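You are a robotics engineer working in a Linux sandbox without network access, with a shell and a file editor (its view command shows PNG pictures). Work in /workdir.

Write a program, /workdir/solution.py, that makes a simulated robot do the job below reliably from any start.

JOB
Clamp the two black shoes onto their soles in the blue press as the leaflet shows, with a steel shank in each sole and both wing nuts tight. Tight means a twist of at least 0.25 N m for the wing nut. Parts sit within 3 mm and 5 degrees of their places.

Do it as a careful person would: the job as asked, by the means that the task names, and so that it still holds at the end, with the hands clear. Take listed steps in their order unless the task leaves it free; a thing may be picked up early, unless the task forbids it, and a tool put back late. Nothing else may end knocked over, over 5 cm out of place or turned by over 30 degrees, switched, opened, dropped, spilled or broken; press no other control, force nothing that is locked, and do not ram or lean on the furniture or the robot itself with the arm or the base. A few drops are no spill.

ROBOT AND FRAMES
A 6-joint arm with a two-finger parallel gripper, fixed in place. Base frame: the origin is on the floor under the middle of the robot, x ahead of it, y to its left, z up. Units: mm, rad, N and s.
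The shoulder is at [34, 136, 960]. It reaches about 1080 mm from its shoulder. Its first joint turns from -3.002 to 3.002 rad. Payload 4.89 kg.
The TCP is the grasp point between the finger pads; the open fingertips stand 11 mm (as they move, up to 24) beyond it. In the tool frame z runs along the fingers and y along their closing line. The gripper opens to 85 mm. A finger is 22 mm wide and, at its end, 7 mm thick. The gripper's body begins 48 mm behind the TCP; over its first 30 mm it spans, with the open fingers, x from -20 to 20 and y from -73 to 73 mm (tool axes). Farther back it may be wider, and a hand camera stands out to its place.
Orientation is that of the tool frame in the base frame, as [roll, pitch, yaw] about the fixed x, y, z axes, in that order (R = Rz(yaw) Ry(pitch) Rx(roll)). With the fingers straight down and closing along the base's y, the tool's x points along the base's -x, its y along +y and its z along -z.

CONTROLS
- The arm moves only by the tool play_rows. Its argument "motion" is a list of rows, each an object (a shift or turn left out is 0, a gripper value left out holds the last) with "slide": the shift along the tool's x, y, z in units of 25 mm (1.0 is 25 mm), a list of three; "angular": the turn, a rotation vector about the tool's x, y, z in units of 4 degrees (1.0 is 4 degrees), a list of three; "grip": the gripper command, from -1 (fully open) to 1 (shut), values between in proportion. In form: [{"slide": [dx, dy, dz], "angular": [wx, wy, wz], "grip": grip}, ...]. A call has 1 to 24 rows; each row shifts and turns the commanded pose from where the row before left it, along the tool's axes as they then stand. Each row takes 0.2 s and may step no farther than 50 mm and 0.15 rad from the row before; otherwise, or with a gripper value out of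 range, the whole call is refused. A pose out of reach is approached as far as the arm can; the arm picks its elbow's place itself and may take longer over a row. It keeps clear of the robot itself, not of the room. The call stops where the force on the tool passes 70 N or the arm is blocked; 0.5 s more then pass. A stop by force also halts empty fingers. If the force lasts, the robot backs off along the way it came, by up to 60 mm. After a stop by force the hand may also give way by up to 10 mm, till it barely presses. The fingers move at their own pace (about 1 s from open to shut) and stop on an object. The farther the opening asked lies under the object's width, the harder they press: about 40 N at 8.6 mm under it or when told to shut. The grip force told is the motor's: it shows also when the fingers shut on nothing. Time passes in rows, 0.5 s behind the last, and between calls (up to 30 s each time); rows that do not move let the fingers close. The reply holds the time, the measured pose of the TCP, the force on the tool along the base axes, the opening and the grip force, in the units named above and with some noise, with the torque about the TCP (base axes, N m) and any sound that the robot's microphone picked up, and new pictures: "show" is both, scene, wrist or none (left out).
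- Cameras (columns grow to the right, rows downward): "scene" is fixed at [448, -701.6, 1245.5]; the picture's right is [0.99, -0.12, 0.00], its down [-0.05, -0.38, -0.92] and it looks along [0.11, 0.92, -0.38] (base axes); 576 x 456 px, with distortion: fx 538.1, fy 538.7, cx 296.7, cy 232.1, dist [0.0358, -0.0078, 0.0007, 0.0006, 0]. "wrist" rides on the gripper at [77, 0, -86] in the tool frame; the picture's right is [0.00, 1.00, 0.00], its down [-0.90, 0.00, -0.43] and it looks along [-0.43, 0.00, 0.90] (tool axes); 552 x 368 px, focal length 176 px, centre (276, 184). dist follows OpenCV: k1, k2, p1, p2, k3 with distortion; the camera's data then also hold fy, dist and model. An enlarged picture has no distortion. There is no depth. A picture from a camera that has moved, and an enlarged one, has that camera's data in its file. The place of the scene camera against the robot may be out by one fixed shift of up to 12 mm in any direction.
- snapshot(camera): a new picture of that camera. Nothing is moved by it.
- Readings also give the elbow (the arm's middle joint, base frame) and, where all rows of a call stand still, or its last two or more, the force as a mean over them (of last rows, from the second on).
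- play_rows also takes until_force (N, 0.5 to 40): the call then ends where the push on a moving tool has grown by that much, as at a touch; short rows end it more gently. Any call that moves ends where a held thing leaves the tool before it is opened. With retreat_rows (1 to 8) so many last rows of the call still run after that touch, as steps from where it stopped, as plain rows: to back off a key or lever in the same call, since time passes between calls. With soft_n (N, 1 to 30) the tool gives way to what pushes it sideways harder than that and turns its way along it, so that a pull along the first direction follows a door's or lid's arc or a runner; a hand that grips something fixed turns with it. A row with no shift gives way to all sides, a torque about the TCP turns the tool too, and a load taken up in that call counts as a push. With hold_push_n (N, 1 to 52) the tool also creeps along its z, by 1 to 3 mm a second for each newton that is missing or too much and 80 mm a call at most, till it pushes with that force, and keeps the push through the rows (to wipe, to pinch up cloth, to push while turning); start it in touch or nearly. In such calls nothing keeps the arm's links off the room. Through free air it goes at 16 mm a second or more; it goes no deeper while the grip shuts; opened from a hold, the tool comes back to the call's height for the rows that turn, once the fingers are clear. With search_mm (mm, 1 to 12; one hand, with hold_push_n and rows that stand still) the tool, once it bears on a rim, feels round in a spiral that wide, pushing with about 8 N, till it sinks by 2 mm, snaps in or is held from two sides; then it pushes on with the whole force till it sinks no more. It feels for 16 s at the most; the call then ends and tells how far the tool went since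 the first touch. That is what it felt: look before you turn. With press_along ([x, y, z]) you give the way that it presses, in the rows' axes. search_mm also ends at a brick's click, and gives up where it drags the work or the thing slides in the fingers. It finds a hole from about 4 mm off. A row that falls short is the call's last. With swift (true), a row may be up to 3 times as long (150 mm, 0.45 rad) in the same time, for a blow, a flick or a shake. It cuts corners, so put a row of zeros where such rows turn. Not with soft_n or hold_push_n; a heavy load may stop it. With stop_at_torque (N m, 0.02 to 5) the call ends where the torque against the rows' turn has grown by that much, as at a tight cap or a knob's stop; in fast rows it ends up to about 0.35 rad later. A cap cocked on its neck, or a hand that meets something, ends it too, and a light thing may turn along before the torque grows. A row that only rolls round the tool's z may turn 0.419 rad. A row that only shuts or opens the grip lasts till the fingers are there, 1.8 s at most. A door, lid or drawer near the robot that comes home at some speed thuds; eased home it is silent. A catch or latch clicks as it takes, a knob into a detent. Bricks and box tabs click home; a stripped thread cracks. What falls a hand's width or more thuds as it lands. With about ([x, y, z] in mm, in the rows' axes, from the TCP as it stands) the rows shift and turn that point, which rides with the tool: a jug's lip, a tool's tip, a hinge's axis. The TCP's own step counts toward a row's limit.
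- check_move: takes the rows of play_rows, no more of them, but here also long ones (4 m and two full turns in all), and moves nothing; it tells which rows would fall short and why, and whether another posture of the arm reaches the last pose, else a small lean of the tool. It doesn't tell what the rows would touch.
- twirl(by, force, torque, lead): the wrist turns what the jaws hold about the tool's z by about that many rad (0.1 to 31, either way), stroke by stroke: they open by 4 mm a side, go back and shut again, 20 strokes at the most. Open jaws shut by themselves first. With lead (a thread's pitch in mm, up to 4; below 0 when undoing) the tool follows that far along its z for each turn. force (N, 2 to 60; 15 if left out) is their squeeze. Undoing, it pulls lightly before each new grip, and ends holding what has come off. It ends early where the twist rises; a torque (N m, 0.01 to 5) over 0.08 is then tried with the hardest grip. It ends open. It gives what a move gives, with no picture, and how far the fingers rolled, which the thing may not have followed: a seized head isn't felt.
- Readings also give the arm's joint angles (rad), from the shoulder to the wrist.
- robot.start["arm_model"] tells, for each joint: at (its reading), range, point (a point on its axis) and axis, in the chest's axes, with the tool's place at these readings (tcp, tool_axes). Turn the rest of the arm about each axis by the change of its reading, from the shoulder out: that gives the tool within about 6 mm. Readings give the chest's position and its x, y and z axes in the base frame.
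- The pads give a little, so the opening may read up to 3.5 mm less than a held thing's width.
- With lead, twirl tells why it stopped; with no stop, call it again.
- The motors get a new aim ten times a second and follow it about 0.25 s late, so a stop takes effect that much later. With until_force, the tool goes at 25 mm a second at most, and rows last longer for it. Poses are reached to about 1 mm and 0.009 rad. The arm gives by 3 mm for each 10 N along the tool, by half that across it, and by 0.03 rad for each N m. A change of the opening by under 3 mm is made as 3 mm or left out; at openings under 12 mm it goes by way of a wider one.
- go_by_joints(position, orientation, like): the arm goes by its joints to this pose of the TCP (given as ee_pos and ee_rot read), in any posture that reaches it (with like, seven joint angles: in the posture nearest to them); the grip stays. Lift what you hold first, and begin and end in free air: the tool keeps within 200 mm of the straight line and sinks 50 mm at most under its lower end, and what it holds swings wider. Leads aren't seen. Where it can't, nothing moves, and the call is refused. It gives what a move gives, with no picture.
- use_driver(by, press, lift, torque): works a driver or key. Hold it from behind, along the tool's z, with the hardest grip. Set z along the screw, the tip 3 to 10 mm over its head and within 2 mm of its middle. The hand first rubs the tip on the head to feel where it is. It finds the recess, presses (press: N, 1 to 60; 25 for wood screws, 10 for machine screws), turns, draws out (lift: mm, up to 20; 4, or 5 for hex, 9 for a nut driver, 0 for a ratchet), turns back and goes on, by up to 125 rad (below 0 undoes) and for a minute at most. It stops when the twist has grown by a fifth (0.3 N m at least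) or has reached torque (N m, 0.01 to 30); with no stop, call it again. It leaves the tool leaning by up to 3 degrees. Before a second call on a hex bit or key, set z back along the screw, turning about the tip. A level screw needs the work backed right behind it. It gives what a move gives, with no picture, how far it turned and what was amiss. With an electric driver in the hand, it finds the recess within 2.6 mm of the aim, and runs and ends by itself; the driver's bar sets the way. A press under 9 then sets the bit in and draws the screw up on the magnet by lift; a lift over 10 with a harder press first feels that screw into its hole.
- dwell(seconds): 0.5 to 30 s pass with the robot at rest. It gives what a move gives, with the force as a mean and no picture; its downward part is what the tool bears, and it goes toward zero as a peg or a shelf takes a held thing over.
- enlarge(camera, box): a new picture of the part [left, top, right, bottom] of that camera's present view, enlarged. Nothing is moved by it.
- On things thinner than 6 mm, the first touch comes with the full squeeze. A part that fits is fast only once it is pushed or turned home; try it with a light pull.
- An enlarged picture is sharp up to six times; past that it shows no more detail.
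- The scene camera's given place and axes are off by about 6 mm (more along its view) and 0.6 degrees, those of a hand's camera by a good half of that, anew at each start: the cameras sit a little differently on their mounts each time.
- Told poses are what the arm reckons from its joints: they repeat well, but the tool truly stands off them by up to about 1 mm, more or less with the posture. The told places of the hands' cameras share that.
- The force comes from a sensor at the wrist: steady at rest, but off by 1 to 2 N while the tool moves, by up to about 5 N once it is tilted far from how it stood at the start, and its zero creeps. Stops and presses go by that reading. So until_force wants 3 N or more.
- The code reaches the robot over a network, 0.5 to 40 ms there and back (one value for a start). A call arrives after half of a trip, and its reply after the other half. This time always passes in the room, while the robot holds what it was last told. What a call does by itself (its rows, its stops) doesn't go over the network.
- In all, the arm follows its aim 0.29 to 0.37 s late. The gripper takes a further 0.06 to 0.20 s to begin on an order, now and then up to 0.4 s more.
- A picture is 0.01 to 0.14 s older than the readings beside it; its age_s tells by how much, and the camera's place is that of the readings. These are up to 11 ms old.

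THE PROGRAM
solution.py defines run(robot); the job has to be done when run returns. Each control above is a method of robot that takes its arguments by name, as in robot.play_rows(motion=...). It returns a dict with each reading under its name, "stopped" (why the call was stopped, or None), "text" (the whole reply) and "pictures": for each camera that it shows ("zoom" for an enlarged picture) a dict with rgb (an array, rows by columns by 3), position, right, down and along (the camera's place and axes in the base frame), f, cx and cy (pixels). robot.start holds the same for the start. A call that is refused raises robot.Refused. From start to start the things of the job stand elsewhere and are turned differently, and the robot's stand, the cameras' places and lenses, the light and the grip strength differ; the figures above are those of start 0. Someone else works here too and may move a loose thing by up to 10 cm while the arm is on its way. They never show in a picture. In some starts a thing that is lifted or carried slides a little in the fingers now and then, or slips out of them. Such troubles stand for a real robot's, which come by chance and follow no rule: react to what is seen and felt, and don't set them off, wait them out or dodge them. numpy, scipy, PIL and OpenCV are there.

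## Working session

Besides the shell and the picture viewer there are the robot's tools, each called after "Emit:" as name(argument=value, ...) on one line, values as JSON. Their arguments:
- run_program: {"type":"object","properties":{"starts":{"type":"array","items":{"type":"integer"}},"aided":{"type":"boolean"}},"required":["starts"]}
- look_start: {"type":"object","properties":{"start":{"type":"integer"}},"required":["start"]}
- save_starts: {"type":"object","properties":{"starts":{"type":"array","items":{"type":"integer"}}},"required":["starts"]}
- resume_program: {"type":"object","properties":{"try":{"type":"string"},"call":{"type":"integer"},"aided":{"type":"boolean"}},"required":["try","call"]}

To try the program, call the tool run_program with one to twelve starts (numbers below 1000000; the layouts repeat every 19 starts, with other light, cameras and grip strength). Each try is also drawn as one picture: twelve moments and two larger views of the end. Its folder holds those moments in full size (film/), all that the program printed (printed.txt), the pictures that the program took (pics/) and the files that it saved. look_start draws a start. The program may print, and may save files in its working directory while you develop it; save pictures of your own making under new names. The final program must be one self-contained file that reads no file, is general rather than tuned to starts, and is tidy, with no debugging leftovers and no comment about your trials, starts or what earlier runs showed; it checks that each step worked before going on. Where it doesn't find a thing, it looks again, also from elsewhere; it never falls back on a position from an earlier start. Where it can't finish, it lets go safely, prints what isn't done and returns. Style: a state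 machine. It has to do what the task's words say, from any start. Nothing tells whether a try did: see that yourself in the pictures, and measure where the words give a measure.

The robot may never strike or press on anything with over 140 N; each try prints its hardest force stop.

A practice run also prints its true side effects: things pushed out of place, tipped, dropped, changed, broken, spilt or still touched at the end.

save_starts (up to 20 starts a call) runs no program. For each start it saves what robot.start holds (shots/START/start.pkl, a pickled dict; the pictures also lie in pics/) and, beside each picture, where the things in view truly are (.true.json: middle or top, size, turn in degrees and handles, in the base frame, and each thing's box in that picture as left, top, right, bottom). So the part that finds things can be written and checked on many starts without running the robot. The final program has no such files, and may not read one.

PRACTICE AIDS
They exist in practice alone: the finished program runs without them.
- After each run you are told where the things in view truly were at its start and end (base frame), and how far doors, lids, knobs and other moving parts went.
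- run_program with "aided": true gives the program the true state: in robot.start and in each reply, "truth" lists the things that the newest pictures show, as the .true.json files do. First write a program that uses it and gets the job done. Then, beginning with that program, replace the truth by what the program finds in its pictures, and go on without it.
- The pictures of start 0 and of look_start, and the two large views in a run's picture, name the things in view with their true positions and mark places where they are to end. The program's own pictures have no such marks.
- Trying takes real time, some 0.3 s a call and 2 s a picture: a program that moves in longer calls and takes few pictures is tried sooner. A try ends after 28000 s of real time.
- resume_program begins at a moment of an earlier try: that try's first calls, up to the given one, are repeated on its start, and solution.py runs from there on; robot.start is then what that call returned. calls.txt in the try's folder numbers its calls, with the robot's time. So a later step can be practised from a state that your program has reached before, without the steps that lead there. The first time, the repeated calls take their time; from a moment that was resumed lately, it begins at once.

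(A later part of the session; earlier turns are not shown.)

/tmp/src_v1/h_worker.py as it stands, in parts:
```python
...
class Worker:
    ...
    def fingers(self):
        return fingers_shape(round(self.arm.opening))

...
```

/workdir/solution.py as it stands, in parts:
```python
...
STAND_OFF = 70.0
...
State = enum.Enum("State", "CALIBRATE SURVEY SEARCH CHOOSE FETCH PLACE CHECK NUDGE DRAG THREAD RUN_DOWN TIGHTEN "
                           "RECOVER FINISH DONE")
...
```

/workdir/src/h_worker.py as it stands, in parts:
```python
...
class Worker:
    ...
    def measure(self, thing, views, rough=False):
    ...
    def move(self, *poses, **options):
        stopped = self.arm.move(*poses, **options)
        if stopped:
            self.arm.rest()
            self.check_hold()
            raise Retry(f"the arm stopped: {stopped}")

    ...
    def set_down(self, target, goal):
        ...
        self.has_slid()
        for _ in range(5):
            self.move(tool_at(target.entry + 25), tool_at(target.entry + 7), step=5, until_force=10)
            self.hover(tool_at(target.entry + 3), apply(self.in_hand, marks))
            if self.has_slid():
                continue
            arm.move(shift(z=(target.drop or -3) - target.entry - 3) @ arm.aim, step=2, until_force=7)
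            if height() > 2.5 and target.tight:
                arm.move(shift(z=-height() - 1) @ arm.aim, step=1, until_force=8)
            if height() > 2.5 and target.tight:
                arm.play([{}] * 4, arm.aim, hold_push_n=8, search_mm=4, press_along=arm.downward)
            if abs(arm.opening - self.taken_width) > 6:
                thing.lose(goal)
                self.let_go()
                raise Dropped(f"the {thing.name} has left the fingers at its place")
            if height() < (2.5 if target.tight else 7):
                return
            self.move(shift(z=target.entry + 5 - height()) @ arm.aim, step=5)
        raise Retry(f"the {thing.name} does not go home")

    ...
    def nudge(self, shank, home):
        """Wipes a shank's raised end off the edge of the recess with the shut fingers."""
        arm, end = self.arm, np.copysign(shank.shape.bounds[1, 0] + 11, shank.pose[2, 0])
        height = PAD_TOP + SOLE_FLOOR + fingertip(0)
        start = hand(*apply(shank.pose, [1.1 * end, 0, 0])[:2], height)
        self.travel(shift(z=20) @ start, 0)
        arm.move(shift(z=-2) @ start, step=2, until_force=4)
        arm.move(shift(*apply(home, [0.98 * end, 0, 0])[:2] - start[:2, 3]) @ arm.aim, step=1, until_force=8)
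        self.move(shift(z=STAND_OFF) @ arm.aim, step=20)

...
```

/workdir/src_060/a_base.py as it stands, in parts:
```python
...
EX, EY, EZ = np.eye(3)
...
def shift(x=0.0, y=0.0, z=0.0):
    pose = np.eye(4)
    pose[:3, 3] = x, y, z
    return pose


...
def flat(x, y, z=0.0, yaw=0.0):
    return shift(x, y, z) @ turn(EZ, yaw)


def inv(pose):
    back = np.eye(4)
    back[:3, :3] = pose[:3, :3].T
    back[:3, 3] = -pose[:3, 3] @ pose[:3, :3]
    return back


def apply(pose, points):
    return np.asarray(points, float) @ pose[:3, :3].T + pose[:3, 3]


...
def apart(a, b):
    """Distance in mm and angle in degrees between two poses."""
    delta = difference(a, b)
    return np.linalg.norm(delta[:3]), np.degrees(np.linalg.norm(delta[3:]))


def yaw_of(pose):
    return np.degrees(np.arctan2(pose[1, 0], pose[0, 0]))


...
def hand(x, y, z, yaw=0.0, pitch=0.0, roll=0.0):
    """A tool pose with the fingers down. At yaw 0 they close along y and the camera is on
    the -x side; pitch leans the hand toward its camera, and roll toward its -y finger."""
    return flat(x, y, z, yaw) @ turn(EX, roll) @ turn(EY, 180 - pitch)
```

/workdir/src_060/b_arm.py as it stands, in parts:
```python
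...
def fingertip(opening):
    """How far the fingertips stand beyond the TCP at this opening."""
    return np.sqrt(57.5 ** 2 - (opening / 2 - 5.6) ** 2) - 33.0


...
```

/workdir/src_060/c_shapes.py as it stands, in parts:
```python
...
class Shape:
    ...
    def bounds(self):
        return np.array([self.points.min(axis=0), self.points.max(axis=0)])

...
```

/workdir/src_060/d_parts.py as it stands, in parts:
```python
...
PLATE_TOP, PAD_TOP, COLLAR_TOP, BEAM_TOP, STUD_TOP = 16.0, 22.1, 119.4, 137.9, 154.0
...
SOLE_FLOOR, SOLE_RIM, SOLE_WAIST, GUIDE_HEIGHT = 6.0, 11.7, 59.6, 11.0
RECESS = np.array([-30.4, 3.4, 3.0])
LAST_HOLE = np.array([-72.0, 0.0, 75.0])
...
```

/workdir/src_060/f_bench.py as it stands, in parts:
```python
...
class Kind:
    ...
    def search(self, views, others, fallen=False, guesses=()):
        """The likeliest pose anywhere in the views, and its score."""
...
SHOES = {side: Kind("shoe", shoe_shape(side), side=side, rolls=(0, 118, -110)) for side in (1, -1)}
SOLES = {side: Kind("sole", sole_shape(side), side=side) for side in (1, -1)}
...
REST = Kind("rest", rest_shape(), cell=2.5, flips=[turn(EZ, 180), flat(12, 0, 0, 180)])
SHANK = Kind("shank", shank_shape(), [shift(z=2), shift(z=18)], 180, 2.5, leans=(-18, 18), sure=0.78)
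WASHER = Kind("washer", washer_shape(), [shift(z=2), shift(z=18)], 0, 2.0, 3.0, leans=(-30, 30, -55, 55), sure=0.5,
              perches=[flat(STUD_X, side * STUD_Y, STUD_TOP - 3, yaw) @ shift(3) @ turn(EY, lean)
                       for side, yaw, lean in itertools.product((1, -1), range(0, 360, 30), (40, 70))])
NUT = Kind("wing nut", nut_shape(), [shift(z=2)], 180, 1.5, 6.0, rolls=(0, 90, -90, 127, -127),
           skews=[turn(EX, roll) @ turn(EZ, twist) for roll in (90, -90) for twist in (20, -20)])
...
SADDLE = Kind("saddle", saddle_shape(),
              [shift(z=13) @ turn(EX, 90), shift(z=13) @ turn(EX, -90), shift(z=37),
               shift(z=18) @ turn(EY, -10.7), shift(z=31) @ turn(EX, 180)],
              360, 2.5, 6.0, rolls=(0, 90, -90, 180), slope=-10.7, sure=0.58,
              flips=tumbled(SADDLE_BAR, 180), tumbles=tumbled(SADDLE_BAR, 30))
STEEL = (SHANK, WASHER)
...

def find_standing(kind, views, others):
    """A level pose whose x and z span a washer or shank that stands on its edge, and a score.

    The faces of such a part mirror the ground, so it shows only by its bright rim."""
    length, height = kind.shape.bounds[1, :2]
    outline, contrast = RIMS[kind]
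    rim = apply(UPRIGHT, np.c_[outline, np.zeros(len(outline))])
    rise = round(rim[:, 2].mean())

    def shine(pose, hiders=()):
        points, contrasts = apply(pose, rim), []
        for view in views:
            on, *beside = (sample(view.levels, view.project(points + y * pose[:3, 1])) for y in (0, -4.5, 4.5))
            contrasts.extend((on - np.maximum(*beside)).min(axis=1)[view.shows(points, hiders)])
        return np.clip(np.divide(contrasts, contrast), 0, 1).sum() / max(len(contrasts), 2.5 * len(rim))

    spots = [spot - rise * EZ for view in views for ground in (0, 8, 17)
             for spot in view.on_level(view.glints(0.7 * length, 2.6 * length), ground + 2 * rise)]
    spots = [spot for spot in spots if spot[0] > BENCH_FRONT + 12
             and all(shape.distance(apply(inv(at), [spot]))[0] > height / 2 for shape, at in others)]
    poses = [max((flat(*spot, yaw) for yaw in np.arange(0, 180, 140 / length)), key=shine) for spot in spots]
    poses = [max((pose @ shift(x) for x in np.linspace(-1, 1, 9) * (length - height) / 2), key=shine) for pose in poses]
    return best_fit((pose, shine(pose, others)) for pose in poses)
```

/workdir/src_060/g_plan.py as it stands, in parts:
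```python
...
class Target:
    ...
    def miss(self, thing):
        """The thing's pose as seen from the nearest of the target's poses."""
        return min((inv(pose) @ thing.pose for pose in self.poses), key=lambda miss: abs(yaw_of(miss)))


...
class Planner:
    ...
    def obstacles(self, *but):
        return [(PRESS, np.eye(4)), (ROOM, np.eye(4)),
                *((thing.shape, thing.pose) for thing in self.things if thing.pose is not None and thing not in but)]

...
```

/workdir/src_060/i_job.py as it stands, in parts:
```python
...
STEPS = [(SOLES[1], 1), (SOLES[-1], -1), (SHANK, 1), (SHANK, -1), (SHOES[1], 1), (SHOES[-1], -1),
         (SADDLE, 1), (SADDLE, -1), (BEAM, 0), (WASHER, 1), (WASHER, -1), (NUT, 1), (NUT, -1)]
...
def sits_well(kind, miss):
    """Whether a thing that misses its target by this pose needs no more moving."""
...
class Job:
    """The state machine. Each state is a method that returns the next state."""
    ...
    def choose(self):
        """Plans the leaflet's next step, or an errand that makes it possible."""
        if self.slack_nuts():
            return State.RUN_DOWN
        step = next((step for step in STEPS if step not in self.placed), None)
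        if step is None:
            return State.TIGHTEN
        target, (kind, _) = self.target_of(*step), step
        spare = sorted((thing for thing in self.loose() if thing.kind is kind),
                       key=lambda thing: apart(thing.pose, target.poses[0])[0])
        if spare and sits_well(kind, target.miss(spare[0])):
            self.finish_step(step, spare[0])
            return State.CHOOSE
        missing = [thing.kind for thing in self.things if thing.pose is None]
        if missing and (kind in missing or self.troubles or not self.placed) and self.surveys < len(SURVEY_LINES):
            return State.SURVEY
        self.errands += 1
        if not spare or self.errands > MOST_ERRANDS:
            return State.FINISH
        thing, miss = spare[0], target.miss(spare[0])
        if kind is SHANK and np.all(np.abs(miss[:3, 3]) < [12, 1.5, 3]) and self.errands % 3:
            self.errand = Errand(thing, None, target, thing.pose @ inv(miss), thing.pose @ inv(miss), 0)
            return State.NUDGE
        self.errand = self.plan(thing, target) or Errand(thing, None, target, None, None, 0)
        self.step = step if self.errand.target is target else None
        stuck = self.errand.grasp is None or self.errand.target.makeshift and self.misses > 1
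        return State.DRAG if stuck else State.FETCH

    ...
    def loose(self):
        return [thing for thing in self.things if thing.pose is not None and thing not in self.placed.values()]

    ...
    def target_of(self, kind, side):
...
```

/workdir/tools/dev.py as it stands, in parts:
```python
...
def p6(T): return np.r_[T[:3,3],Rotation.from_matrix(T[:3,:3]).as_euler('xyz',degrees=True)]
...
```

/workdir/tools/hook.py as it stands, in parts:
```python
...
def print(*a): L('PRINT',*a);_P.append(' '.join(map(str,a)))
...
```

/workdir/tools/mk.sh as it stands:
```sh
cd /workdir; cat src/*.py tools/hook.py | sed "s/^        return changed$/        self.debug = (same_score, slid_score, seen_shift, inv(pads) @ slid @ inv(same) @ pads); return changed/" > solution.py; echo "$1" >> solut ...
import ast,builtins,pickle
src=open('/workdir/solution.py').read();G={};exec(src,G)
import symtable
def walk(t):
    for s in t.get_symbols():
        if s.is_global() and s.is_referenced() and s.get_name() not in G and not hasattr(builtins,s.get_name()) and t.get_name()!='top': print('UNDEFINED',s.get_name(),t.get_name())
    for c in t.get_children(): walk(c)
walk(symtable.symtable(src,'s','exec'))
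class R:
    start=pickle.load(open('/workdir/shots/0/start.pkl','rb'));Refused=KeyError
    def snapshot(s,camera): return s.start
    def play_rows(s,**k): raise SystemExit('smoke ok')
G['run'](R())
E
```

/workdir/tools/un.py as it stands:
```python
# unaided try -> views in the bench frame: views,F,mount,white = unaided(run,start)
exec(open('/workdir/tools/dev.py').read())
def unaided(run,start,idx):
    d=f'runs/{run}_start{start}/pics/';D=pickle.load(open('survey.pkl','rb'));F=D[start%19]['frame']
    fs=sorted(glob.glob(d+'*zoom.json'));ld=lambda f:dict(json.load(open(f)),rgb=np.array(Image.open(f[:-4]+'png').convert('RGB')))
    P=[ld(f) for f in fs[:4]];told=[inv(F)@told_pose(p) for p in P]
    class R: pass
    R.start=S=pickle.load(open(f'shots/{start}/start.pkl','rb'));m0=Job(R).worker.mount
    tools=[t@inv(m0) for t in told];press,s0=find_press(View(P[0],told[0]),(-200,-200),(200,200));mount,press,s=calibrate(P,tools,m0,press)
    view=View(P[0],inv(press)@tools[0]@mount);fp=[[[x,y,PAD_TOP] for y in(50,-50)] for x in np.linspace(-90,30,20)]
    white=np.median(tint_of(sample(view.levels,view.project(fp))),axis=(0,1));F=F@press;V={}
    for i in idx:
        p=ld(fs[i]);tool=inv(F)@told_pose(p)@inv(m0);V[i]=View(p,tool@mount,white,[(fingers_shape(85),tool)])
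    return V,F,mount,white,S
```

```bash
cd /workdir; export OMP_NUM_THREADS=1; python3 - <<'E'
def sub(p,a,b):
    s=open(p).read();assert s.count(a)==1,(p,a);open(p,'w').write(s.replace(a,b))
sub('src/h_worker.py','''        """Wipes a shank's raised end off the edge of the recess with the shut fingers."""
        arm, end = self.arm, np.copysign(shank.shape.bounds[1, 0] + 11, shank.pose[2, 0])
        height = PAD_TOP + SOLE_FLOOR + fingertip(0)
        start = hand(*apply(shank.pose, [1.1 * end, 0, 0])[:2], height)
''','''        """Wipes a shank's raised side or end off the edge of the recess with the shut fingers."""
        arm, aside, (length, width, _) = self.arm, (inv(home) @ shank.pose)[1, 3], shank.shape.bounds[1]
        touching = np.copysign(length + 11, shank.pose[2, 0]) * EX
        if abs(aside) > 1.5:
            touching = np.copysign(width + 7.5, aside) * EY
        start = hand(*apply(shank.pose, 1.1 * touching)[:2], PAD_TOP + SOLE_FLOOR + fingertip(0))
''')
sub('src/h_worker.py','apply(home, [0.98 * end, 0, 0])','apply(home, 0.98 * touching)')
sub('src/i_job.py','''        if kind is SHANK and np.all(np.abs(miss[:3, 3]) < [12, 1.5, 3]) and self.errands % 3:
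''','''        if kind is SHANK and np.all(np.abs([*miss[:3, 3], yaw_of(miss)]) < [12, 7, 6, 5]) and self.errands % 5:
''')
sub('src/f_bench.py','for ground in (0, 8, 17)','for ground in (0, 8, 17, 27)')
E
cat > /tmp/t2.py <<'E'
exec(open('/workdir/tools/un.py').read())
V,F,mount,white,S=unaided('060',421,[*range(4,11),*range(55,72)])
class R: start=S
j=Job(R);views=[V[i] for i in range(4,11)]
for t in j.things:
    ob=j.planner.obstacles(t);t.pose,s=t.kind.search(views,ob,False,[flat(*at[:2,3],0,yaw_of(at)) for sh,at in ob if sh is SADDLE.shape] if t.kind is REST else ())
for st,pose in zip(STEPS[:3],(flat(-.19,49.46,22.55,-.23),flat(.45,-49.5,22.44,.55),None)):
    tg=j.target_of(*st);t=min((t for t in j.loose() if t.kind is st[0]),key=lambda t:apart(t.pose,tg.poses[0])[0]);t.pose=tg.poses[0]@shift(z=1.2) if pose is None else pose;j.placed[st]=t
nut=max((t for t in j.things if t.kind is NUT),key=lambda t:t.pose[1,3]);nut.pose,s=NUT.search([V[58],V[59]],j.planner.obstacles(nut));print(p6(nut.pose),s,apply(inv(F),[223,445,751]))
sh=[t for t in j.loose() if t.kind is SHANK][0];sh.pose=None
print('true',apply(inv(F),[422,259,772]))
for idx in ((57,58,59),range(62,69),(69,70,71)):
    t=time.time();p,s=find_standing(SHANK,[V[i] for i in idx],j.planner.obstacles());print(list(idx),p6(p),s,time.time()-t)
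    p,s=find_standing(SHANK,[V[i] for i in idx],j.planner.obstacles()+[(SHOES[-1].shape,shift(0,-50,28))]);print('   next',None if p is None else p6(p),s)
    p,s=find_standing(WASHER,[V[i] for i in idx],j.planner.obstacles());print('   washer',None if p is None else p6(p),s)
sh.pose=j.target_of(SHANK,-1).poses[0]
pickle.dump([dict(frame=F,mount=mount,white=white,things=[t.pose for t in j.things],tool=shift(20,-20),start=S)],open('resume.pkl','wb'))
E
python3 /tmp/t2.py; cat tools/rs.py
```

```text
[-40.11 219.72   0.56   0.47  -0.05  -0.74] 0.7237335918446375 [-41.08 219.81  11.43]
true [-31.33 -52.41  32.43]
[57, 58, 59] [-34.29 -52.49  33.     0.     0.   179.11] 0.59293 0.2586090564727783
   next [ 144.4  -203.8    33.      0.      0.    157.18] 0.17791808
   washer [-120.91   49.93   29.      0.      0.     90.  ] 0.3298181
[62, 63, 64, 65, 66, 67, 68] [-33.64 -52.32  33.     0.     0.     0.  ] 0.5450791 1.053513526916504
   next [141.74 405.23  23.     0.     0.   164.49] 0.29558477
   washer [ 69.87 479.4   29.     0.     0.    70.  ] 0.29158694
[69, 70, 71] [-33.96 -52.08  33.     0.     0.     0.  ] 0.5336232 0.2616708278656006
   next [65.57  9.71 33.    0.    0.    3.66] 0.20311776
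   washer [-38.56 104.68  39.     0.     0.     0.  ] 0.29442373
# rs.py RUN:VIEW ... : prints the hook line that restores the job at those views, and the calls to resume from
exec(open('/workdir/tools/dev.py').read())
S=[]
for a in sys.argv[1:]:
    run,i=a.split(':');i=int(i);V,F=load(run);v=dict(V[i]);v.pop('png')
    L=[l.split() for l in open(f'runs/{run}/calls.txt')];e=[l for l in L if l[3]=='enlarge'][i+4]
    print(run,int(e[0])-1,file=sys.stderr)
    v['start']=pickle.load(open(f'shots/{int(run.split("start")[1])%19}/start.pkl','rb'))
    v['start']['pictures']['wrist']['f']=json.load(open(sorted(glob.glob(f'runs/{run}/pics/*wrist.json'))[0]))['f'];S.append(v)
pickle.dump(S,open('/workdir/resume.pkl','wb'))
print('''
_ji=Job.__init__
def _jinit(j,r):
    v=min(pickle.load(open('/workdir/resume.pkl','rb')),key=lambda v:np.linalg.norm((v['frame']@v['tool'])[:3,3]-r.start['ee_pos']))
    r.start={**v['start'],**r.start,'pictures':v['start']['pictures']};_ji(j,r);w=j.worker
    j.arm.set_frame(v['frame']);w.mount,w.white,j.calibrated=v['mount'],v['white'],True
    for t,p in zip(j.things,v['things']):
        t.pose=p
        if p is None: t.hint=shift(*v['tool'][:2,3]+[20,70],160)
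    for st in STEPS:
        sp=[t for t in j.loose() if t.kind is st[0] and sits_well(t.kind,j.target_of(*st).miss(t))]
        if not sp: break
        j.finish_step(st,sp[0])
Job.__init__=_jinit;Job.calibrate=lambda j:State.SEARCH
_si=Spy.__init__
def _sinit(s,r):
    global _rng;_rng=np.random.default_rng(int(r.start['t']*10));s.r=r;s.start=r.start;s.Refused=r.Refused
Spy.__init__=_sinit
''')
```

```bash
cd /workdir; export OMP_NUM_THREADS=1; nproc; ls shots | tr '\n' ' '; ls -d runs/05[0-3]* runs/060* | tr '\n' ' '
```

```text
1
```

Emit:
save_starts(starts=[404,405,406,407,408,410,411,412,413,415,416,417,418,419,420])

```text
shots/404: start.pkl, pics/000_scene.true.json, pics/000_wrist.true.json
shots/405: start.pkl, pics/000_scene.true.json, pics/000_wrist.true.json
shots/406: start.pkl, pics/000_scene.true.json, pics/000_wrist.true.json
shots/407: start.pkl, pics/000_scene.true.json, pics/000_wrist.true.json
shots/408: start.pkl, pics/000_scene.true.json, pics/000_wrist.true.json
shots/410: start.pkl, pics/000_scene.true.json, pics/000_wrist.true.json
shots/411: start.pkl, pics/000_scene.true.json, pics/000_wrist.true.json
shots/412: start.pkl, pics/000_scene.true.json, pics/000_wrist.true.json
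shots/413: start.pkl, pics/000_scene.true.json, pics/000_wrist.true.json
shots/415: start.pkl, pics/000_scene.true.json, pics/000_wrist.true.json
shots/416: start.pkl, pics/000_scene.true.json, pics/000_wrist.true.json
shots/417: start.pkl, pics/000_scene.true.json, pics/000_wrist.true.json
shots/418: start.pkl, pics/000_scene.true.json, pics/000_wrist.true.json
shots/419: start.pkl, pics/000_scene.true.json, pics/000_wrist.true.json
shots/420: start.pkl, pics/000_scene.true.json, pics/000_wrist.true.json
```

```bash
cd /workdir; export OMP_NUM_THREADS=1
cat > /tmp/t3.py <<'E'
exec(open('/workdir/tools/un.py').read())
src=open('src/f_bench.py').read();src=src[src.index('def find_standing'):]
exec(src.replace('find_standing','fs_med').replace('(on - np.maximum(*beside)).min(axis=1)','(on - np.maximum(*beside))[:,1:].min(axis=1)'))
for run,start in [('050',s) for s in (404,405,406,407,408)]+[('053',s) for s in (410,411,412,413,414,415)]+[('060',s) for s in range(416,422)]:
    V,F,mount,white,S=unaided(run,start,range(4,80))
    class R: start=S
    job=Job(R);w=job.worker;T={i:v.pose@inv(mount) for i,v in V.items()}
    out=[]
    for side in (1,-1):
        i=[i for i,t in T.items() if np.linalg.norm(t[:3,3]-[-55.4,side*53.4,125])<5]
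        k=[k for k,t in T.items() if np.linalg.norm(t[:3,3]-[40,-side*80,185])<4]
        if not i or not k: print(start,side,'none',i,k);continue
        i=i[0];k=max(x for x in k if x<i)
        th=[t for t in job.things if t.kind is SOLES[side]][0];th.pose=shift(0,side*50,PAD_TOP)
        w.measure(th,[V[k-1],V[k]],rough=True);job.placed[SOLES[side],side]=th
        t=job.target_of(SHANK,side);sh=[t for t in job.things if t.kind is SHANK][side>0];sh.pose=t.poses[0]
        w.measure(sh,[V[i],V[i+1]],rough=True);m=t.miss(sh);print(start,side,p6(m),sits_well(SHANK,m),p6(th.pose)[:3],flush=True)
E
time python3 /tmp/t3.py
```

```text
404 1 [-0.06  0.27  0.22 -0.   -0.   -0.17] True [-0.73 48.33 22.31]
404 -1 [ 0.03  0.24  0.27 -0.   -0.   -0.08] True [ -0.14 -49.1   21.66]
405 1 [-0.2  -0.28  0.59 -0.   -0.   -0.04] True [-0.53 48.62 22.36]
405 -1 none [] [28, 60]
406 1 [-0.63  0.28  0.76 -0.    0.    0.43] True [ 1.1  48.98 22.34]
406 -1 [-0.49  0.44  0.1   0.   -0.    0.04] True [  1.47 -50.02  21.41]
407 1 [-0.09  0.05  0.28 -0.   -0.   -0.2 ] True [ 0.9  49.76 22.47]
407 -1 [-0.49  0.21  1.1   0.    0.   -0.37] True [  1.71 -49.02  22.39]
408 1 [-0.02  0.04  0.54 -0.   -0.   -0.33] True [-0.48 49.24 21.96]
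408 -1 [ 0.02  0.17  0.45  0.   -0.   -0.06] True [  0.56 -49.6   21.63]
410 1 [-0.69 -0.04  1.47 -1.73  0.53  0.16] True [-0.16 49.97 22.46]
410 -1 [-0.26  0.68  1.1  -0.    0.    0.27] True [  0.99 -49.    22.33]
411 1 [-0.68 -0.46  0.43 -0.    0.   -0.27] True [ 0.09 50.2  21.96]
411 -1 [-0.71  0.42  1.25  0.    0.   -0.02] True [  0.83 -49.26  22.52]
412 1 [-0.24 -0.08  0.08 -0.    0.   -0.51] True [ 0.73 49.4  22.11]
412 -1 none [] [34, 66]
413 1 [-1.28 -0.63  1.99 -0.99  1.77 -0.12] False [ 0.53 49.57 22.09]
413 -1 [ 0.14  0.27 -0.2   0.   -0.    0.12] True [  0.66 -50.3   21.63]
414 1 [-0.44 -0.14  0.88 -0.    0.   -0.15] True [-0.85 48.95 22.38]
414 -1 [-0.73  0.26  0.66 -0.   -0.    0.18] True [ -0.68 -49.26  22.23]
415 1 none [] [19, 73]
415 -1 none [] [35]
416 1 [-0.54  0.62  0.63 -0.    0.    0.03] True [ 0.79 49.49 22.38]
416 -1 [-0.88  0.18  1.04  0.    0.   -0.31] True [  0.67 -48.75  22.26]
417 1 [-0.73 -0.41  0.2  -0.   -0.    0.13] True [ 1.24 49.47 22.11]
417 -1 [-1.08  0.24  1.77  0.24  1.65 -0.02] False [  1.11 -49.01  22.13]
418 1 [-0.88 -0.38  1.64 -1.37  1.8  -0.1 ] False [ 0.4  49.42 22.42]
418 -1 [-0.47  0.31  0.88  0.    0.    0.5 ] True [  0.15 -49.22  22.  ]
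419 1 [-0.35  0.59  0.09 -0.   -0.    0.07] True [ 1.23 50.   22.39]
419 -1 [-0.51  0.04  1.33  0.    0.   -0.14] True [  1.57 -48.82  23.1 ]
420 1 [-0.44  0.17  0.94 -0.    0.   -0.12] True [ 0.1  50.07 22.07]
420 -1 [-0.7  -0.3   0.39  0.    0.    0.14] True [  0.15 -49.69  22.24]
421 1 none [] [25]
421 -1 [-2.48 -0.02  2.11 -0.53  2.43 -0.12] False [  0.45 -49.5   22.44]
real	1m31.712s
user	1m27.656s
sys	0m2.781s
```

```bash
cd /workdir; export OMP_NUM_THREADS=1; sed -i 's/^RECESS = np.array(\[-30.4, 3.4, 3.0\])/RECESS = np.array([-30.2, 3.4, 3.3])/' src/d_parts.py; cat tools/rs3.py; cat > /tmp/t4.py <<'E'
exec(open('/tmp/t2.py').read().split("for idx in")[0])
src=open('src/f_bench.py').read();src=src[src.index('def find_standing'):]
exec(src.replace('find_standing','fs_gb').replace('(on - np.maximum(*beside)).min(axis=1)','(on - np.maximum(*beside))[:,1:].min(axis=1)'))
exec(src.replace('find_standing','fs_b').replace('(on - np.maximum(*beside)).min(axis=1)','(on - np.maximum(*beside))[:,2]'))
def rep(tag,vs,ob):
    for k in STEEL:
        print(tag,k.name,*[(None if p is None else p6(p)[[0,1,2,5]].round(),round(float(s),2)) for p,s in (f(k,vs,ob) for f in (find_standing,fs_gb,fs_b))],flush=True)
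for idx in ((57,58,59),range(62,69)): rep('pos',[V[i] for i in idx],j.planner.obstacles())
for run,start in [('050',404),('050',408),('053',410),('053',413),('060',416),('060',419)]:
    V,F,mount,white,S=unaided(run,start,range(4,11))
    class R: start=S
    j=Job(R);views=list(V.values())
    for t in j.things:
        ob=j.planner.obstacles(t);t.pose,s=t.kind.search(views,ob,False,[flat(*at[:2,3],0,yaw_of(at)) for sh,at in ob if sh is SADDLE.shape] if t.kind is REST else ())
    rep(start,views,j.planner.obstacles())
E
time python3 /tmp/t4.py
```

```text
# resume state for the unaided try 050_start409 (right shank just lost)
exec(open('/workdir/tools/un.py').read())
V,F,mount,white,S=unaided('050',409,[])
P=pickle.load(open('v/poses409.pkl','rb'));P[3]=shift(0,50,PAD_TOP);P[4]=shift(0,-50,PAD_TOP);P[7]=P[3]@shift(*RECESS);P[8]=None;P[12]=None
pickle.dump([dict(frame=F,mount=mount,white=white,things=P,tool=shift(20,-20),start=S)],open('resume.pkl','wb'))
s=open('tools/rs.py').read();print(s[s.index("_ji="):s.rindex("'''")].replace("    for st in STEPS:","    j.things[12].hint=None;j.handled=[j.things[4]]\n    for st in STEPS:"))
print("del STEPS[4:];Job.tighten=lambda j:State.FINISH")
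[-40.11 219.72   0.56   0.47  -0.05  -0.74] 0.7237335918446375 [-41.08 219.81  11.43]
true [-31.33 -52.41  32.43]
pos shank (array([-34., -52.,  33., 179.]), 0.59) (array([-33., -53.,  33.,   0.]), 0.97) (array([-33., -53.,  33.,   0.]), 1.0)
pos washer (array([-121.,   50.,   29.,   90.]), 0.33) (array([-121.,   50.,   29.,   90.]), 0.52) (array([-121.,   50.,   29.,   90.]), 0.62)
pos shank (array([-34., -52.,  33.,   0.]), 0.55) (array([-34., -52.,  33.,   0.]), 0.92) (array([-32., -53.,  33.,   0.]), 1.0)
pos washer (array([ 70., 479.,  29.,  70.]), 0.29) (array([ 67., 474.,  39.,  70.]), 0.3) (array([ 69., 492.,  29.,  70.]), 0.32)
404 shank (array([  60., -173.,   23.,   77.]), 0.19) (array([  60., -173.,   23.,   77.]), 0.19) (array([  60., -173.,   23.,   77.]), 0.22)
404 washer (array([ 60., -45.,  29.,  90.]), 0.31) (array([ 60., -45.,  29.,  90.]), 0.31) (array([ -22., -476.,   29.,   90.]), 0.32)
408 shank (array([-139.,  -15.,   23.,  117.]), 0.2) (array([-143.,   -8.,   23.,  121.]), 0.2) (array([-131.,  -39.,   23.,   88.]), 0.24)
408 washer (array([ 60., -45.,  29.,  90.]), 0.29) (array([ 60., -45.,  29.,  90.]), 0.29) (array([ 60., -45.,  29.,  90.]), 0.3)
410 shank (array([124., 399.,  23., 168.]), 0.26) (array([120., 400.,  23., 168.]), 0.29) (array([120., 400.,  23., 168.]), 0.31)
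410 washer (array([ 60., -53.,  29.,  90.]), 0.31) (array([ -14., -417.,   39.,   90.]), 0.4) (array([ -14., -421.,   29.,   90.]), 0.51)
413 shank (array([159., 404.,  33., 164.]), 0.22) (array([166., 402.,  33., 164.]), 0.27) (array([159., 404.,  33., 164.]), 0.29)
413 washer (array([ 60., -46.,  29.,  90.]), 0.32) (array([ 60., -46.,  29.,  90.]), 0.33) (array([ 60., -46.,  29.,  90.]), 0.33)
416 shank (array([ -48., -239.,   14.,   88.]), 0.38) (array([ -48., -239.,   14.,   88.]), 0.4) (array([ -48., -239.,   14.,   88.]), 0.41)
416 washer (array([ 60., -45.,  29.,  90.]), 0.33) (array([ 60., -45.,  29.,  90.]), 0.33) (array([ 60., -45.,  29.,  90.]), 0.33)
419 shank (array([ -44., -231.,   14.,   77.]), 0.34) (array([ -45., -235.,   14.,   77.]), 0.36) (array([ -45., -238.,   14.,   77.]), 0.39)
419 washer (array([ 24., 455.,  20.,  90.]), 0.54) (array([ 23., 459.,  29.,  80.]), 0.55) (array([ 23., 459.,  29.,  80.]), 0.58)
real	7m38.122s
user	7m37.763s
sys	0m0.964s
```

```bash
cd /workdir; export OMP_NUM_THREADS=1; python3 - <<'E'
def sub(p,a,b):
    s=open(p).read();assert s.count(a)==1,(p,a);open(p,'w').write(s.replace(a,b))
sub('src/f_bench.py','(on - np.maximum(*beside)).min(axis=1)','(on - np.maximum(*beside))[:, 1:].min(axis=1)')
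sub('src/f_bench.py','so it shows only by its bright rim.','so it shows only by its rim, which is bright in green and blue.')
s=open('tools/rs.py').read()
open('/tmp/rs.txt','w').write(s[s.index("_ji="):s.rindex("'''")].replace("    for st in STEPS:","    j.handled=[t for t in j.things if t.kind is SHANK and t.pose[1,3]<0]\n    for st in STEPS[:3]:")+"\ndel STEPS[4:];Job.tighten=lambda j:State.FINISH\n")
E
bash tools/mk.sh >/dev/null; cat /tmp/rs.txt >> solution.py
```

```text
smoke ok
```

Emit:
resume_program(try="060_start421", call=220, aided=true)

```text
start 421: the program ran to its end; ended at 808 s after 236 calls; force stops 0; side effects: none; picture: runs/063_start421/film.png
truly, at the start (base frame, mm): left gum cup sole middle [278.0, 560.0, 746.0], turned 45.0 degrees; left black shoe without sole middle [207.0, 642.0, 777.0], turned 44.0 degrees; press saddle middle [54.0, 684.0, 752.0], turned -150.0 degrees; steel shank middle [60.0, 524.0, 759.0], turned -45.0 degrees; press washer middle [119.0, 465.0, 759.0], turned -45.0 degrees; right gum cup sole middle [634.0, 182.0, 746.0], turned 45.0 degrees; right black shoe without sole middle [709.0, 107.0, 777.0], turned 45.0 degrees; press saddle middle [788.0, 14.0, 759.0], turned -30.0 degrees; steel shank middle [502.0, 76.0, 759.0], turned -47.0 degrees; press washer middle [559.0, 15.0, 759.0], turned -47.0 degrees; press beam middle [278.0, 439.0, 749.0], turned 45.0 degrees; wing nut middle [275.0, 549.0, 757.0], turned -170.0 degrees; wing nut middle [715.0, -96.0, 751.0], turned 92.0 degrees; right hardware board middle [547.0, 28.0, 752.0], turned -47.0 degrees; leaflet middle [567.0, 479.0, 873.0], turned -45.0 degrees
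truly, at the end (base frame, mm): left gum cup sole middle [372.0, 353.0, 768.0], turned 45.0 degrees; left black shoe without sole middle [207.0, 642.0, 777.0], turned 44.0 degrees; press saddle middle [54.0, 684.0, 752.0], turned -150.0 degrees; steel shank middle [421.0, 261.0, 767.0], turned -135.0 degrees; press washer middle [119.0, 465.0, 759.0], turned -45.0 degrees; right gum cup sole middle [441.0, 284.0, 768.0], turned 45.0 degrees; right black shoe without sole middle [709.0, 107.0, 777.0], turned 45.0 degrees; press saddle middle [788.0, 14.0, 759.0], turned -30.0 degrees; steel shank middle [348.0, 334.0, 767.0], turned 45.0 degrees; press washer middle [559.0, 15.0, 759.0], turned -47.0 degrees; press beam middle [278.0, 439.0, 749.0], turned 45.0 degrees; wing nut middle [223.0, 445.0, 751.0], turned -135.0 degrees; wing nut middle [715.0, -96.0, 751.0], turned 92.0 degrees; leaflet middle [567.0, 479.0, 873.0], turned -45.0 degrees; left hardware board middle [106.0, 478.0, 752.0], turned -45.0 degrees
truly, parts that move: heel end flap of the upper turns from 110 (shut) to 0 (open) degrees: -0 at the start, -0 to -0 on the way, -0 at the end; far heel flap of the upper turns from 110 (shut) to 0 (open) degrees: -0 at the start, -0 to -0 on the way, -0 at the end
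5 Not done: the right shank is not in place; the left wing nut is not tight; the right wing nut is not
```

```bash
cd /workdir; cut -c1-200 runs/063_start421/log.txt | grep -v NEWPOS | head -90
```

```text
  0 == SEARCH cpu 0 
  0 == CHECK cpu 0 
  4    play  9.3 76.6 185.5 0.4 -0.0 -0.3 w 85.2 ff 0.0 F [-0.1 -0.4  0.2] M [0.04, 0.03, 0.02] 
  6   #0 polish shank v [1] -31.4 -51.0 27.3 -0.6 -0.8 -0.6 s=0.15 | err [-0.1  1.4 -4. ] -1.7 tilt 90
  6   #1 settle shank v [1] -30.0 -51.2 28.3 -9.5 1.0 -0.3 s=0.23 | err [ 1.4  1.4 -3.1] -1.4 tilt 90
  6 RETRY the shank is not where it should be
  6 PRINT CHECK: the shank is not where it should be
  6 == RECOVER cpu 0 
  8 == SEARCH cpu 0 
 17   #2 search shank v [4] -52.6 95.5 19.5 -0.1 -0.2 0.1 s=0.90 | err [-21.8  42.6  -6.9] -0.0 tilt 0
 23   #3 search shank v [6] -27.0 92.8 30.5 4.3 18.2 175.4 s=0.44 | err [ 3.5 40.   4.1] -4.7 tilt 0
 24    play  -23.0 35.5 200.0 -0.2 -0.0 -0.1 w 0.0 ff 16.5 F [ 0.2 -0.   0.1] M [0.01, 0.07, 0.01] 
 26    play {'until_force': 5} -65.7 -42.9 60.6 -0.1 -20.0 -45.0 w 0.0 ff 16.1 F [-0.4 -1.1  0.7] M [0.22, -0.03, 0.1] 
 27 SOUGHT shank [-30 -53  25] true ([-31, -47, 29], 20) NOT FOUND
 29    play  -54.8 -123.0 260.3 -0.1 -0.1 0.0 w 85.2 ff 0.0 F [ 0.2  0.2 -0.3] M [-0.05, 0.02, 0.02] 
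 37   #4 search shank v [9] -30.9 -47.4 28.1 0.6 -0.6 1.7 s=0.90 | err [ 0.5 -0.7 -0.3] -0.4 tilt 20
 43   #5 search shank v [11] -30.9 -46.5 28.1 18.7 -0.8 1.6 s=0.93 | err [ 0.5 -0.1 -0.3] -0.5 tilt 20
 43 SOUGHT shank [-34 -53  33] true ([-31, -47, 29], 20) found 19 | err [ 0.5 -0.1 -0.3] -0.5 
 43 == CHECK cpu 21 
 43 == CHOOSE cpu 21 
 43 == NUDGE cpu 21 
 44    play  -1.4 -107.6 199.8 -0.1 -0.1 0.0 w 0.0 ff 16.0 F [ 0.5 -0.2 -0.3] M [0.04, 0.1, 0.01] 
 46    play {'until_force': 4} -31.0 -32.1 52.6 -0.1 -0.0 0.0 w 0.0 ff 10.0 F [-0.3 -0.   0.4] M [-0.03, -0.07, 0.03] stopped in row 12: dF as much as was asked; the commanded pose now lies on the row
 47    play {'until_force': 8} -29.2 -39.3 52.6 -0.1 -0.1 0.0 w 0.0 ff 16.3 F [-0.3  0.3  0.1] M [-0.07, -0.01, 0.04] 
 48 == CHECK cpu 21 
 52    play  5.7 82.9 185.6 0.3 -0.1 0.0 w 85.2 ff 0.0 F [ 0.1 -0.4  0.3] M [0.04, 0.01, 0.02] 
 54   #7 settle shank v [13] -31.8 -50.2 29.6 25.1 1.1 -0.8 s=0.69 | err [-1.2 -0.4  3.2] -1.0 tilt 0
 54 == CHOOSE cpu 22 
 54 == NUDGE cpu 22 
 55    play  5.7 82.9 185.6 0.3 -0.1 0.0 w 0.0 ff 15.3 F [ 0.2 -0.4  0.3] M [0.05, 0.02, 0.02] 
 57    play {'until_force': 4} -32.1 -36.4 52.5 0.1 0.2 0.0 w 0.0 ff 10.4 F [ 0.6 -0.8  0.7] M [0.11, 0.07, 0.03] stopped in row 11: dF as much as was asked; the commanded pose now lies on the row's l
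 58    play {'until_force': 8} -30.3 -39.2 52.9 0.1 0.2 -0.1 w 0.0 ff 15.9 F [-0.1 -0.8  0.5] M [0.08, -0.01, 0.03] 
 59 == CHECK cpu 22 
 63    play  10.0 80.0 184.7 -0.1 -0.0 -0.1 w 85.2 ff 0.0 F [ 0.5 -0.6  0.1] M [0.07, 0.1, 0.04] 
 65   #9 settle shank v [15] -31.7 -50.4 29.3 25.5 0.2 -0.3 s=0.69 | err [-1.1 -0.6  2.8] -0.5 tilt 0
 65 == CHOOSE cpu 22 
 65 == NUDGE cpu 22 
 66    play  10.0 80.0 184.7 -0.1 -0.0 -0.1 w 0.0 ff 16.3 F [ 0.7 -0.5  0.1] M [0.06, 0.08, 0.04] 
 68    play {'until_force': 4} -31.3 -36.5 52.3 -0.1 -0.0 -0.1 w 0.0 ff 10.2 F [ 0.1 -0.1  0.6] M [-0.0, 0.03, 0.01] stopped in row 12: dF as much as was asked; the commanded pose now lies on the row'
 69    play {'until_force': 8} -29.8 -39.5 52.5 -0.1 -0.0 -0.1 w 0.0 ff 16.4 F [-0.1 -0.1  0.6] M [0.02, -0.05, 0.01] 
 70 == CHECK cpu 22 
 74    play  8.6 79.6 185.5 -0.1 -0.0 -0.1 w 84.8 ff 0.0 F [-0.5 -0.5  0.2] M [0.05, -0.11, 0.01] 
 76   #11 settle shank v [17] -32.2 -49.9 30.3 25.0 2.0 -1.5 s=0.66 | err [-1.5 -0.   3.9] -1.6 tilt 0
 76 == CHOOSE cpu 23 
 76 == NUDGE cpu 23 
 77    play  8.6 79.6 185.5 -0.1 -0.0 -0.1 w 0.0 ff 15.8 F [-0.5 -0.5  0.2] M [0.07, -0.11, 0.0] 
 79    play {'until_force': 4} -31.1 -36.0 52.4 -0.1 -0.0 -0.1 w 0.0 ff 10.2 F [ 0.  -0.1  0.8] M [-0.01, -0.01, 0.04] stopped in row 12: dF as much as was asked; the commanded pose now lies on the ro
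 80    play {'until_force': 8} -30.0 -39.6 52.7 -0.1 -0.0 -0.1 w 0.0 ff 15.9 F [ 0.  -0.3  0. ] M [0.03, 0.0, 0.04] 
 81 == CHECK cpu 23 
 85    play  10.6 80.1 185.4 0.3 0.1 0.4 w 85.2 ff 0.2 F [-0.  -0.1 -0. ] M [-0.02, -0.01, -0.01] 
 87   #13 settle shank v [19] -32.0 -49.9 29.8 25.0 2.3 -1.7 s=0.65 | err [-1.4 -0.1  3.4] -1.8 tilt 0
 87 == CHOOSE cpu 23 
 87 == FETCH cpu 102 
 87 TAKE shank -32.0 -49.9 29.8 25.0 2.3 -1.7 tool -60.0 -49.5 54.7 0.0 0.0 -1.7 w 12.495405967602055 cpu 102
 90   #15 settle shank v [20] -35.8 -50.2 36.3 19.5 3.8 -0.4 s=0.70 | err [-5.1 -0.3  9.9] -0.5 tilt 0
 90 RETRY the shank lies otherwise than expected
 90 PRINT FETCH: the shank lies otherwise than expected
 90 == RECOVER cpu 102 
 93 == SEARCH cpu 102 
 93 == CHECK cpu 102 
 98   #17 settle shank v [22] -31.9 -50.1 30.1 23.9 0.5 -0.5 s=0.62 | err [-1.2 -0.2  3.7] -0.6 tilt 0
 98 == CHOOSE cpu 102 
 98 == NUDGE cpu 102 
 99    play  5.0 79.7 184.9 -0.1 -0.0 0.0 w 0.0 ff 15.4 F [-0.6 -0.9  0.3] M [0.17, -0.11, 0.02] 
101    play {'until_force': 4} -31.5 -36.1 52.6 -0.1 -0.0 0.0 w 0.0 ff 14.8 F [-0.2 -0.1  0.4] M [-0.04, -0.04, 0.03] stopped in row 12: dF as much as was asked; the commanded pose now lies on the row
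102    play {'until_force': 8} -29.2 -39.7 52.7 -0.1 -0.0 0.0 w 0.0 ff 15.1 F [ 0.1 -0.5  0.5] M [0.06, 0.01, 0.02] 
103 == CHECK cpu 102 
107    play  9.3 80.3 184.9 -0.1 -0.0 0.0 w 85.2 ff 0.1 F [-0.7 -0.8  0.4] M [0.11, -0.13, 0.0] 
109   #19 settle shank v [24] -31.5 -50.4 28.9 25.4 0.4 -0.4 s=0.70 | err [-0.8 -0.6  2.5] -0.5 tilt 0
109 == CHOOSE cpu 103 
109 == NUDGE cpu 103 
110    play  9.3 80.3 184.9 -0.1 -0.0 0.0 w 0.0 ff 16.0 F [-0.7 -0.8  0.4] M [0.16, -0.08, -0.01] 
112    play {'until_force': 4} -31.6 -36.4 52.4 -0.1 -0.0 0.0 w 0.0 ff 10.6 F [-0.1 -0.4  1.6] M [0.05, -0.04, 0.03] stopped in row 12: dF as much as was asked; the commanded pose now lies on the row'
113    play {'until_force': 8} -30.2 -39.3 52.5 -0.1 -0.0 0.0 w 0.0 ff 15.5 F [-1.1 -0.3  0.4] M [0.03, -0.16, 0.0] 
114 == CHECK cpu 103 
118    play  9.0 78.9 184.9 0.3 -0.0 0.0 w 85.2 ff 0.0 F [-0.1 -0.2  0.3] M [0.01, -0.06, 0.02] 
120   #21 settle shank v [26] -32.0 -49.5 30.9 25.4 2.2 -1.5 s=0.64 | err [-1.4  0.3  4.5] -1.6 tilt 0
120 == CHOOSE cpu 103 
120 == NUDGE cpu 103 
121    play  9.1 78.8 184.9 0.3 -0.0 0.0 w 0.0 ff 15.8 F [-0.1 -0.1  0.3] M [0.02, -0.06, 0.02] 
123    play {'until_force': 4} -31.7 -35.8 52.5 0.3 -0.0 0.0 w 0.0 ff 14.7 F [-0.8 -0.1  1.3] M [0.04, -0.08, 0.05] stopped in row 12: dF as much as was asked; the commanded pose now lies on the row's
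124    play {'until_force': 8} -29.7 -40.0 52.5 0.3 -0.0 0.0 w 0.0 ff 15.5 F [-0.5  0.1  1. ] M [-0.01, -0.07, 0.02] 
125 == CHECK cpu 103 
129    play  11.6 81.4 184.4 -0.2 0.1 -0.1 w 85.2 ff 0.1 F [-0.6 -0.8 -0.2] M [0.06, -0.1, 0.02] 
131   #23 settle shank v [28] -31.9 -49.8 30.1 24.7 2.1 -1.5 s=0.65 | err [-1.2  0.1  3.7] -1.6 tilt 0
131 == CHOOSE cpu 104 
131 == NUDGE cpu 104 
132    play  11.6 81.4 184.4 -0.2 0.1 -0.1 w 0.0 ff 14.9 F [-0.6 -0.8 -0.3] M [0.11, -0.05, 0.01] 
134    play {'until_force': 4} -31.4 -35.8 52.5 -0.2 0.1 -0.1 w 0.0 ff 15.5 F [0.1 0.  0.6] M [0.01, -0.02, 0.01] stopped in row 12: dF as much as was asked; the commanded pose now lies on the row's l
135    play {'until_force': 8} -29.9 -38.9 52.6 -0.2 0.1 -0.1 w 0.0 ff 15.2 F [-0.5  0.2  0.3] M [-0.04, -0.09, 0.03] 
```

```bash
cd /workdir; export OMP_NUM_THREADS=1; python3 - <<'E'
def sub(p,a,b):
    s=open(p).read();assert s.count(a)==1,(p,a);open(p,'w').write(s.replace(a,b))
sub('src/h_worker.py','''step=1, until_force=8)
        self.move(shift(z=STAND_OFF) @ arm.aim, step=20)
''','''step=1, until_force=8)
        shank.pose = home @ shift(y=aside / 2)
        self.move(shift(z=STAND_OFF) @ arm.aim, step=20)
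''')
E
bash tools/mk.sh >/dev/null; cat /tmp/rs.txt >> solution.py; echo "MOST_ERRANDS=4" >> solution.py; grep -n "def nudge" -A14 src/h_worker.py
```

```text
313:    def nudge(self, shank, home):
314-        """Wipes a shank's raised side or end off the edge of the recess with the shut fingers."""
315-        arm, aside, (length, width, _) = self.arm, (inv(home) @ shank.pose)[1, 3], shank.shape.bounds[1]
316-        touching = np.copysign(length + 11, shank.pose[2, 0]) * EX
317-        if abs(aside) > 1.5:
318-            touching = np.copysign(width + 7.5, aside) * EY
319-        start = hand(*apply(shank.pose, 1.1 * touching)[:2], PAD_TOP + SOLE_FLOOR + fingertip(0))
320-        self.travel(shift(z=20) @ start, 0)
321-        arm.move(shift(z=-2) @ start, step=2, until_force=4)
322-        arm.move(shift(*apply(home, 0.98 * touching)[:2] - start[:2, 3]) @ arm.aim, step=1, until_force=8)
323-        shank.pose = home @ shift(y=aside / 2)
324-        self.move(shift(z=STAND_OFF) @ arm.aim, step=20)
325-
326-    def drag(self, thing):
327-        """Draws a thing that cannot be taken as it lies into the open, with the shut fingers pressed on it."""smoke ok
```

Emit:
resume_program(try="060_start421", call=220, aided=true)

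```text
start 421: the program ran to its end; ended at 498 s after 90 calls; force stops 0; side effects: none; picture: runs/064_start421/film.png
truly, at the start (base frame, mm): left gum cup sole middle [278.0, 560.0, 746.0], turned 45.0 degrees; left black shoe without sole middle [207.0, 642.0, 777.0], turned 44.0 degrees; press saddle middle [54.0, 684.0, 752.0], turned -150.0 degrees; steel shank middle [60.0, 524.0, 759.0], turned -45.0 degrees; press washer middle [119.0, 465.0, 759.0], turned -45.0 degrees; right gum cup sole middle [634.0, 182.0, 746.0], turned 45.0 degrees; right black shoe without sole middle [709.0, 107.0, 777.0], turned 45.0 degrees; press saddle middle [788.0, 14.0, 759.0], turned -30.0 degrees; steel shank middle [502.0, 76.0, 759.0], turned -47.0 degrees; press washer middle [559.0, 15.0, 759.0], turned -47.0 degrees; press beam middle [278.0, 439.0, 749.0], turned 45.0 degrees; wing nut middle [275.0, 549.0, 757.0], turned -170.0 degrees; wing nut middle [715.0, -96.0, 751.0], turned 92.0 degrees; right hardware board middle [547.0, 28.0, 752.0], turned -47.0 degrees; leaflet middle [567.0, 479.0, 873.0], turned -45.0 degrees
truly, at the end (base frame, mm): left gum cup sole middle [372.0, 353.0, 768.0], turned 45.0 degrees; left black shoe without sole middle [207.0, 642.0, 777.0], turned 44.0 degrees; press saddle middle [54.0, 684.0, 752.0], turned -150.0 degrees; steel shank middle [422.0, 261.0, 767.0], turned -135.0 degrees; press washer middle [119.0, 465.0, 759.0], turned -45.0 degrees; right gum cup sole middle [441.0, 284.0, 768.0], turned 45.0 degrees; right black shoe without sole middle [709.0, 107.0, 777.0], turned 45.0 degrees; press saddle middle [788.0, 14.0, 759.0], turned -30.0 degrees; steel shank middle [348.0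, 334.0, 767.0], turned 45.0 degrees; press washer middle [559.0, 15.0, 759.0], turned -47.0 degrees; press beam middle [278.0, 439.0, 749.0], turned 45.0 degrees; wing nut middle [223.0, 445.0, 751.0], turned -135.0 degrees; wing nut middle [715.0, -96.0, 751.0], turned 92.0 degrees; leaflet middle [567.0, 479.0, 873.0], turned -45.0 degrees; left hardware board middle [106.0, 478.0, 752.0], turned -45.0 degrees
2 Not done: the right shank is not in place; the left wing nut is not tight; the right wing nut is not
```

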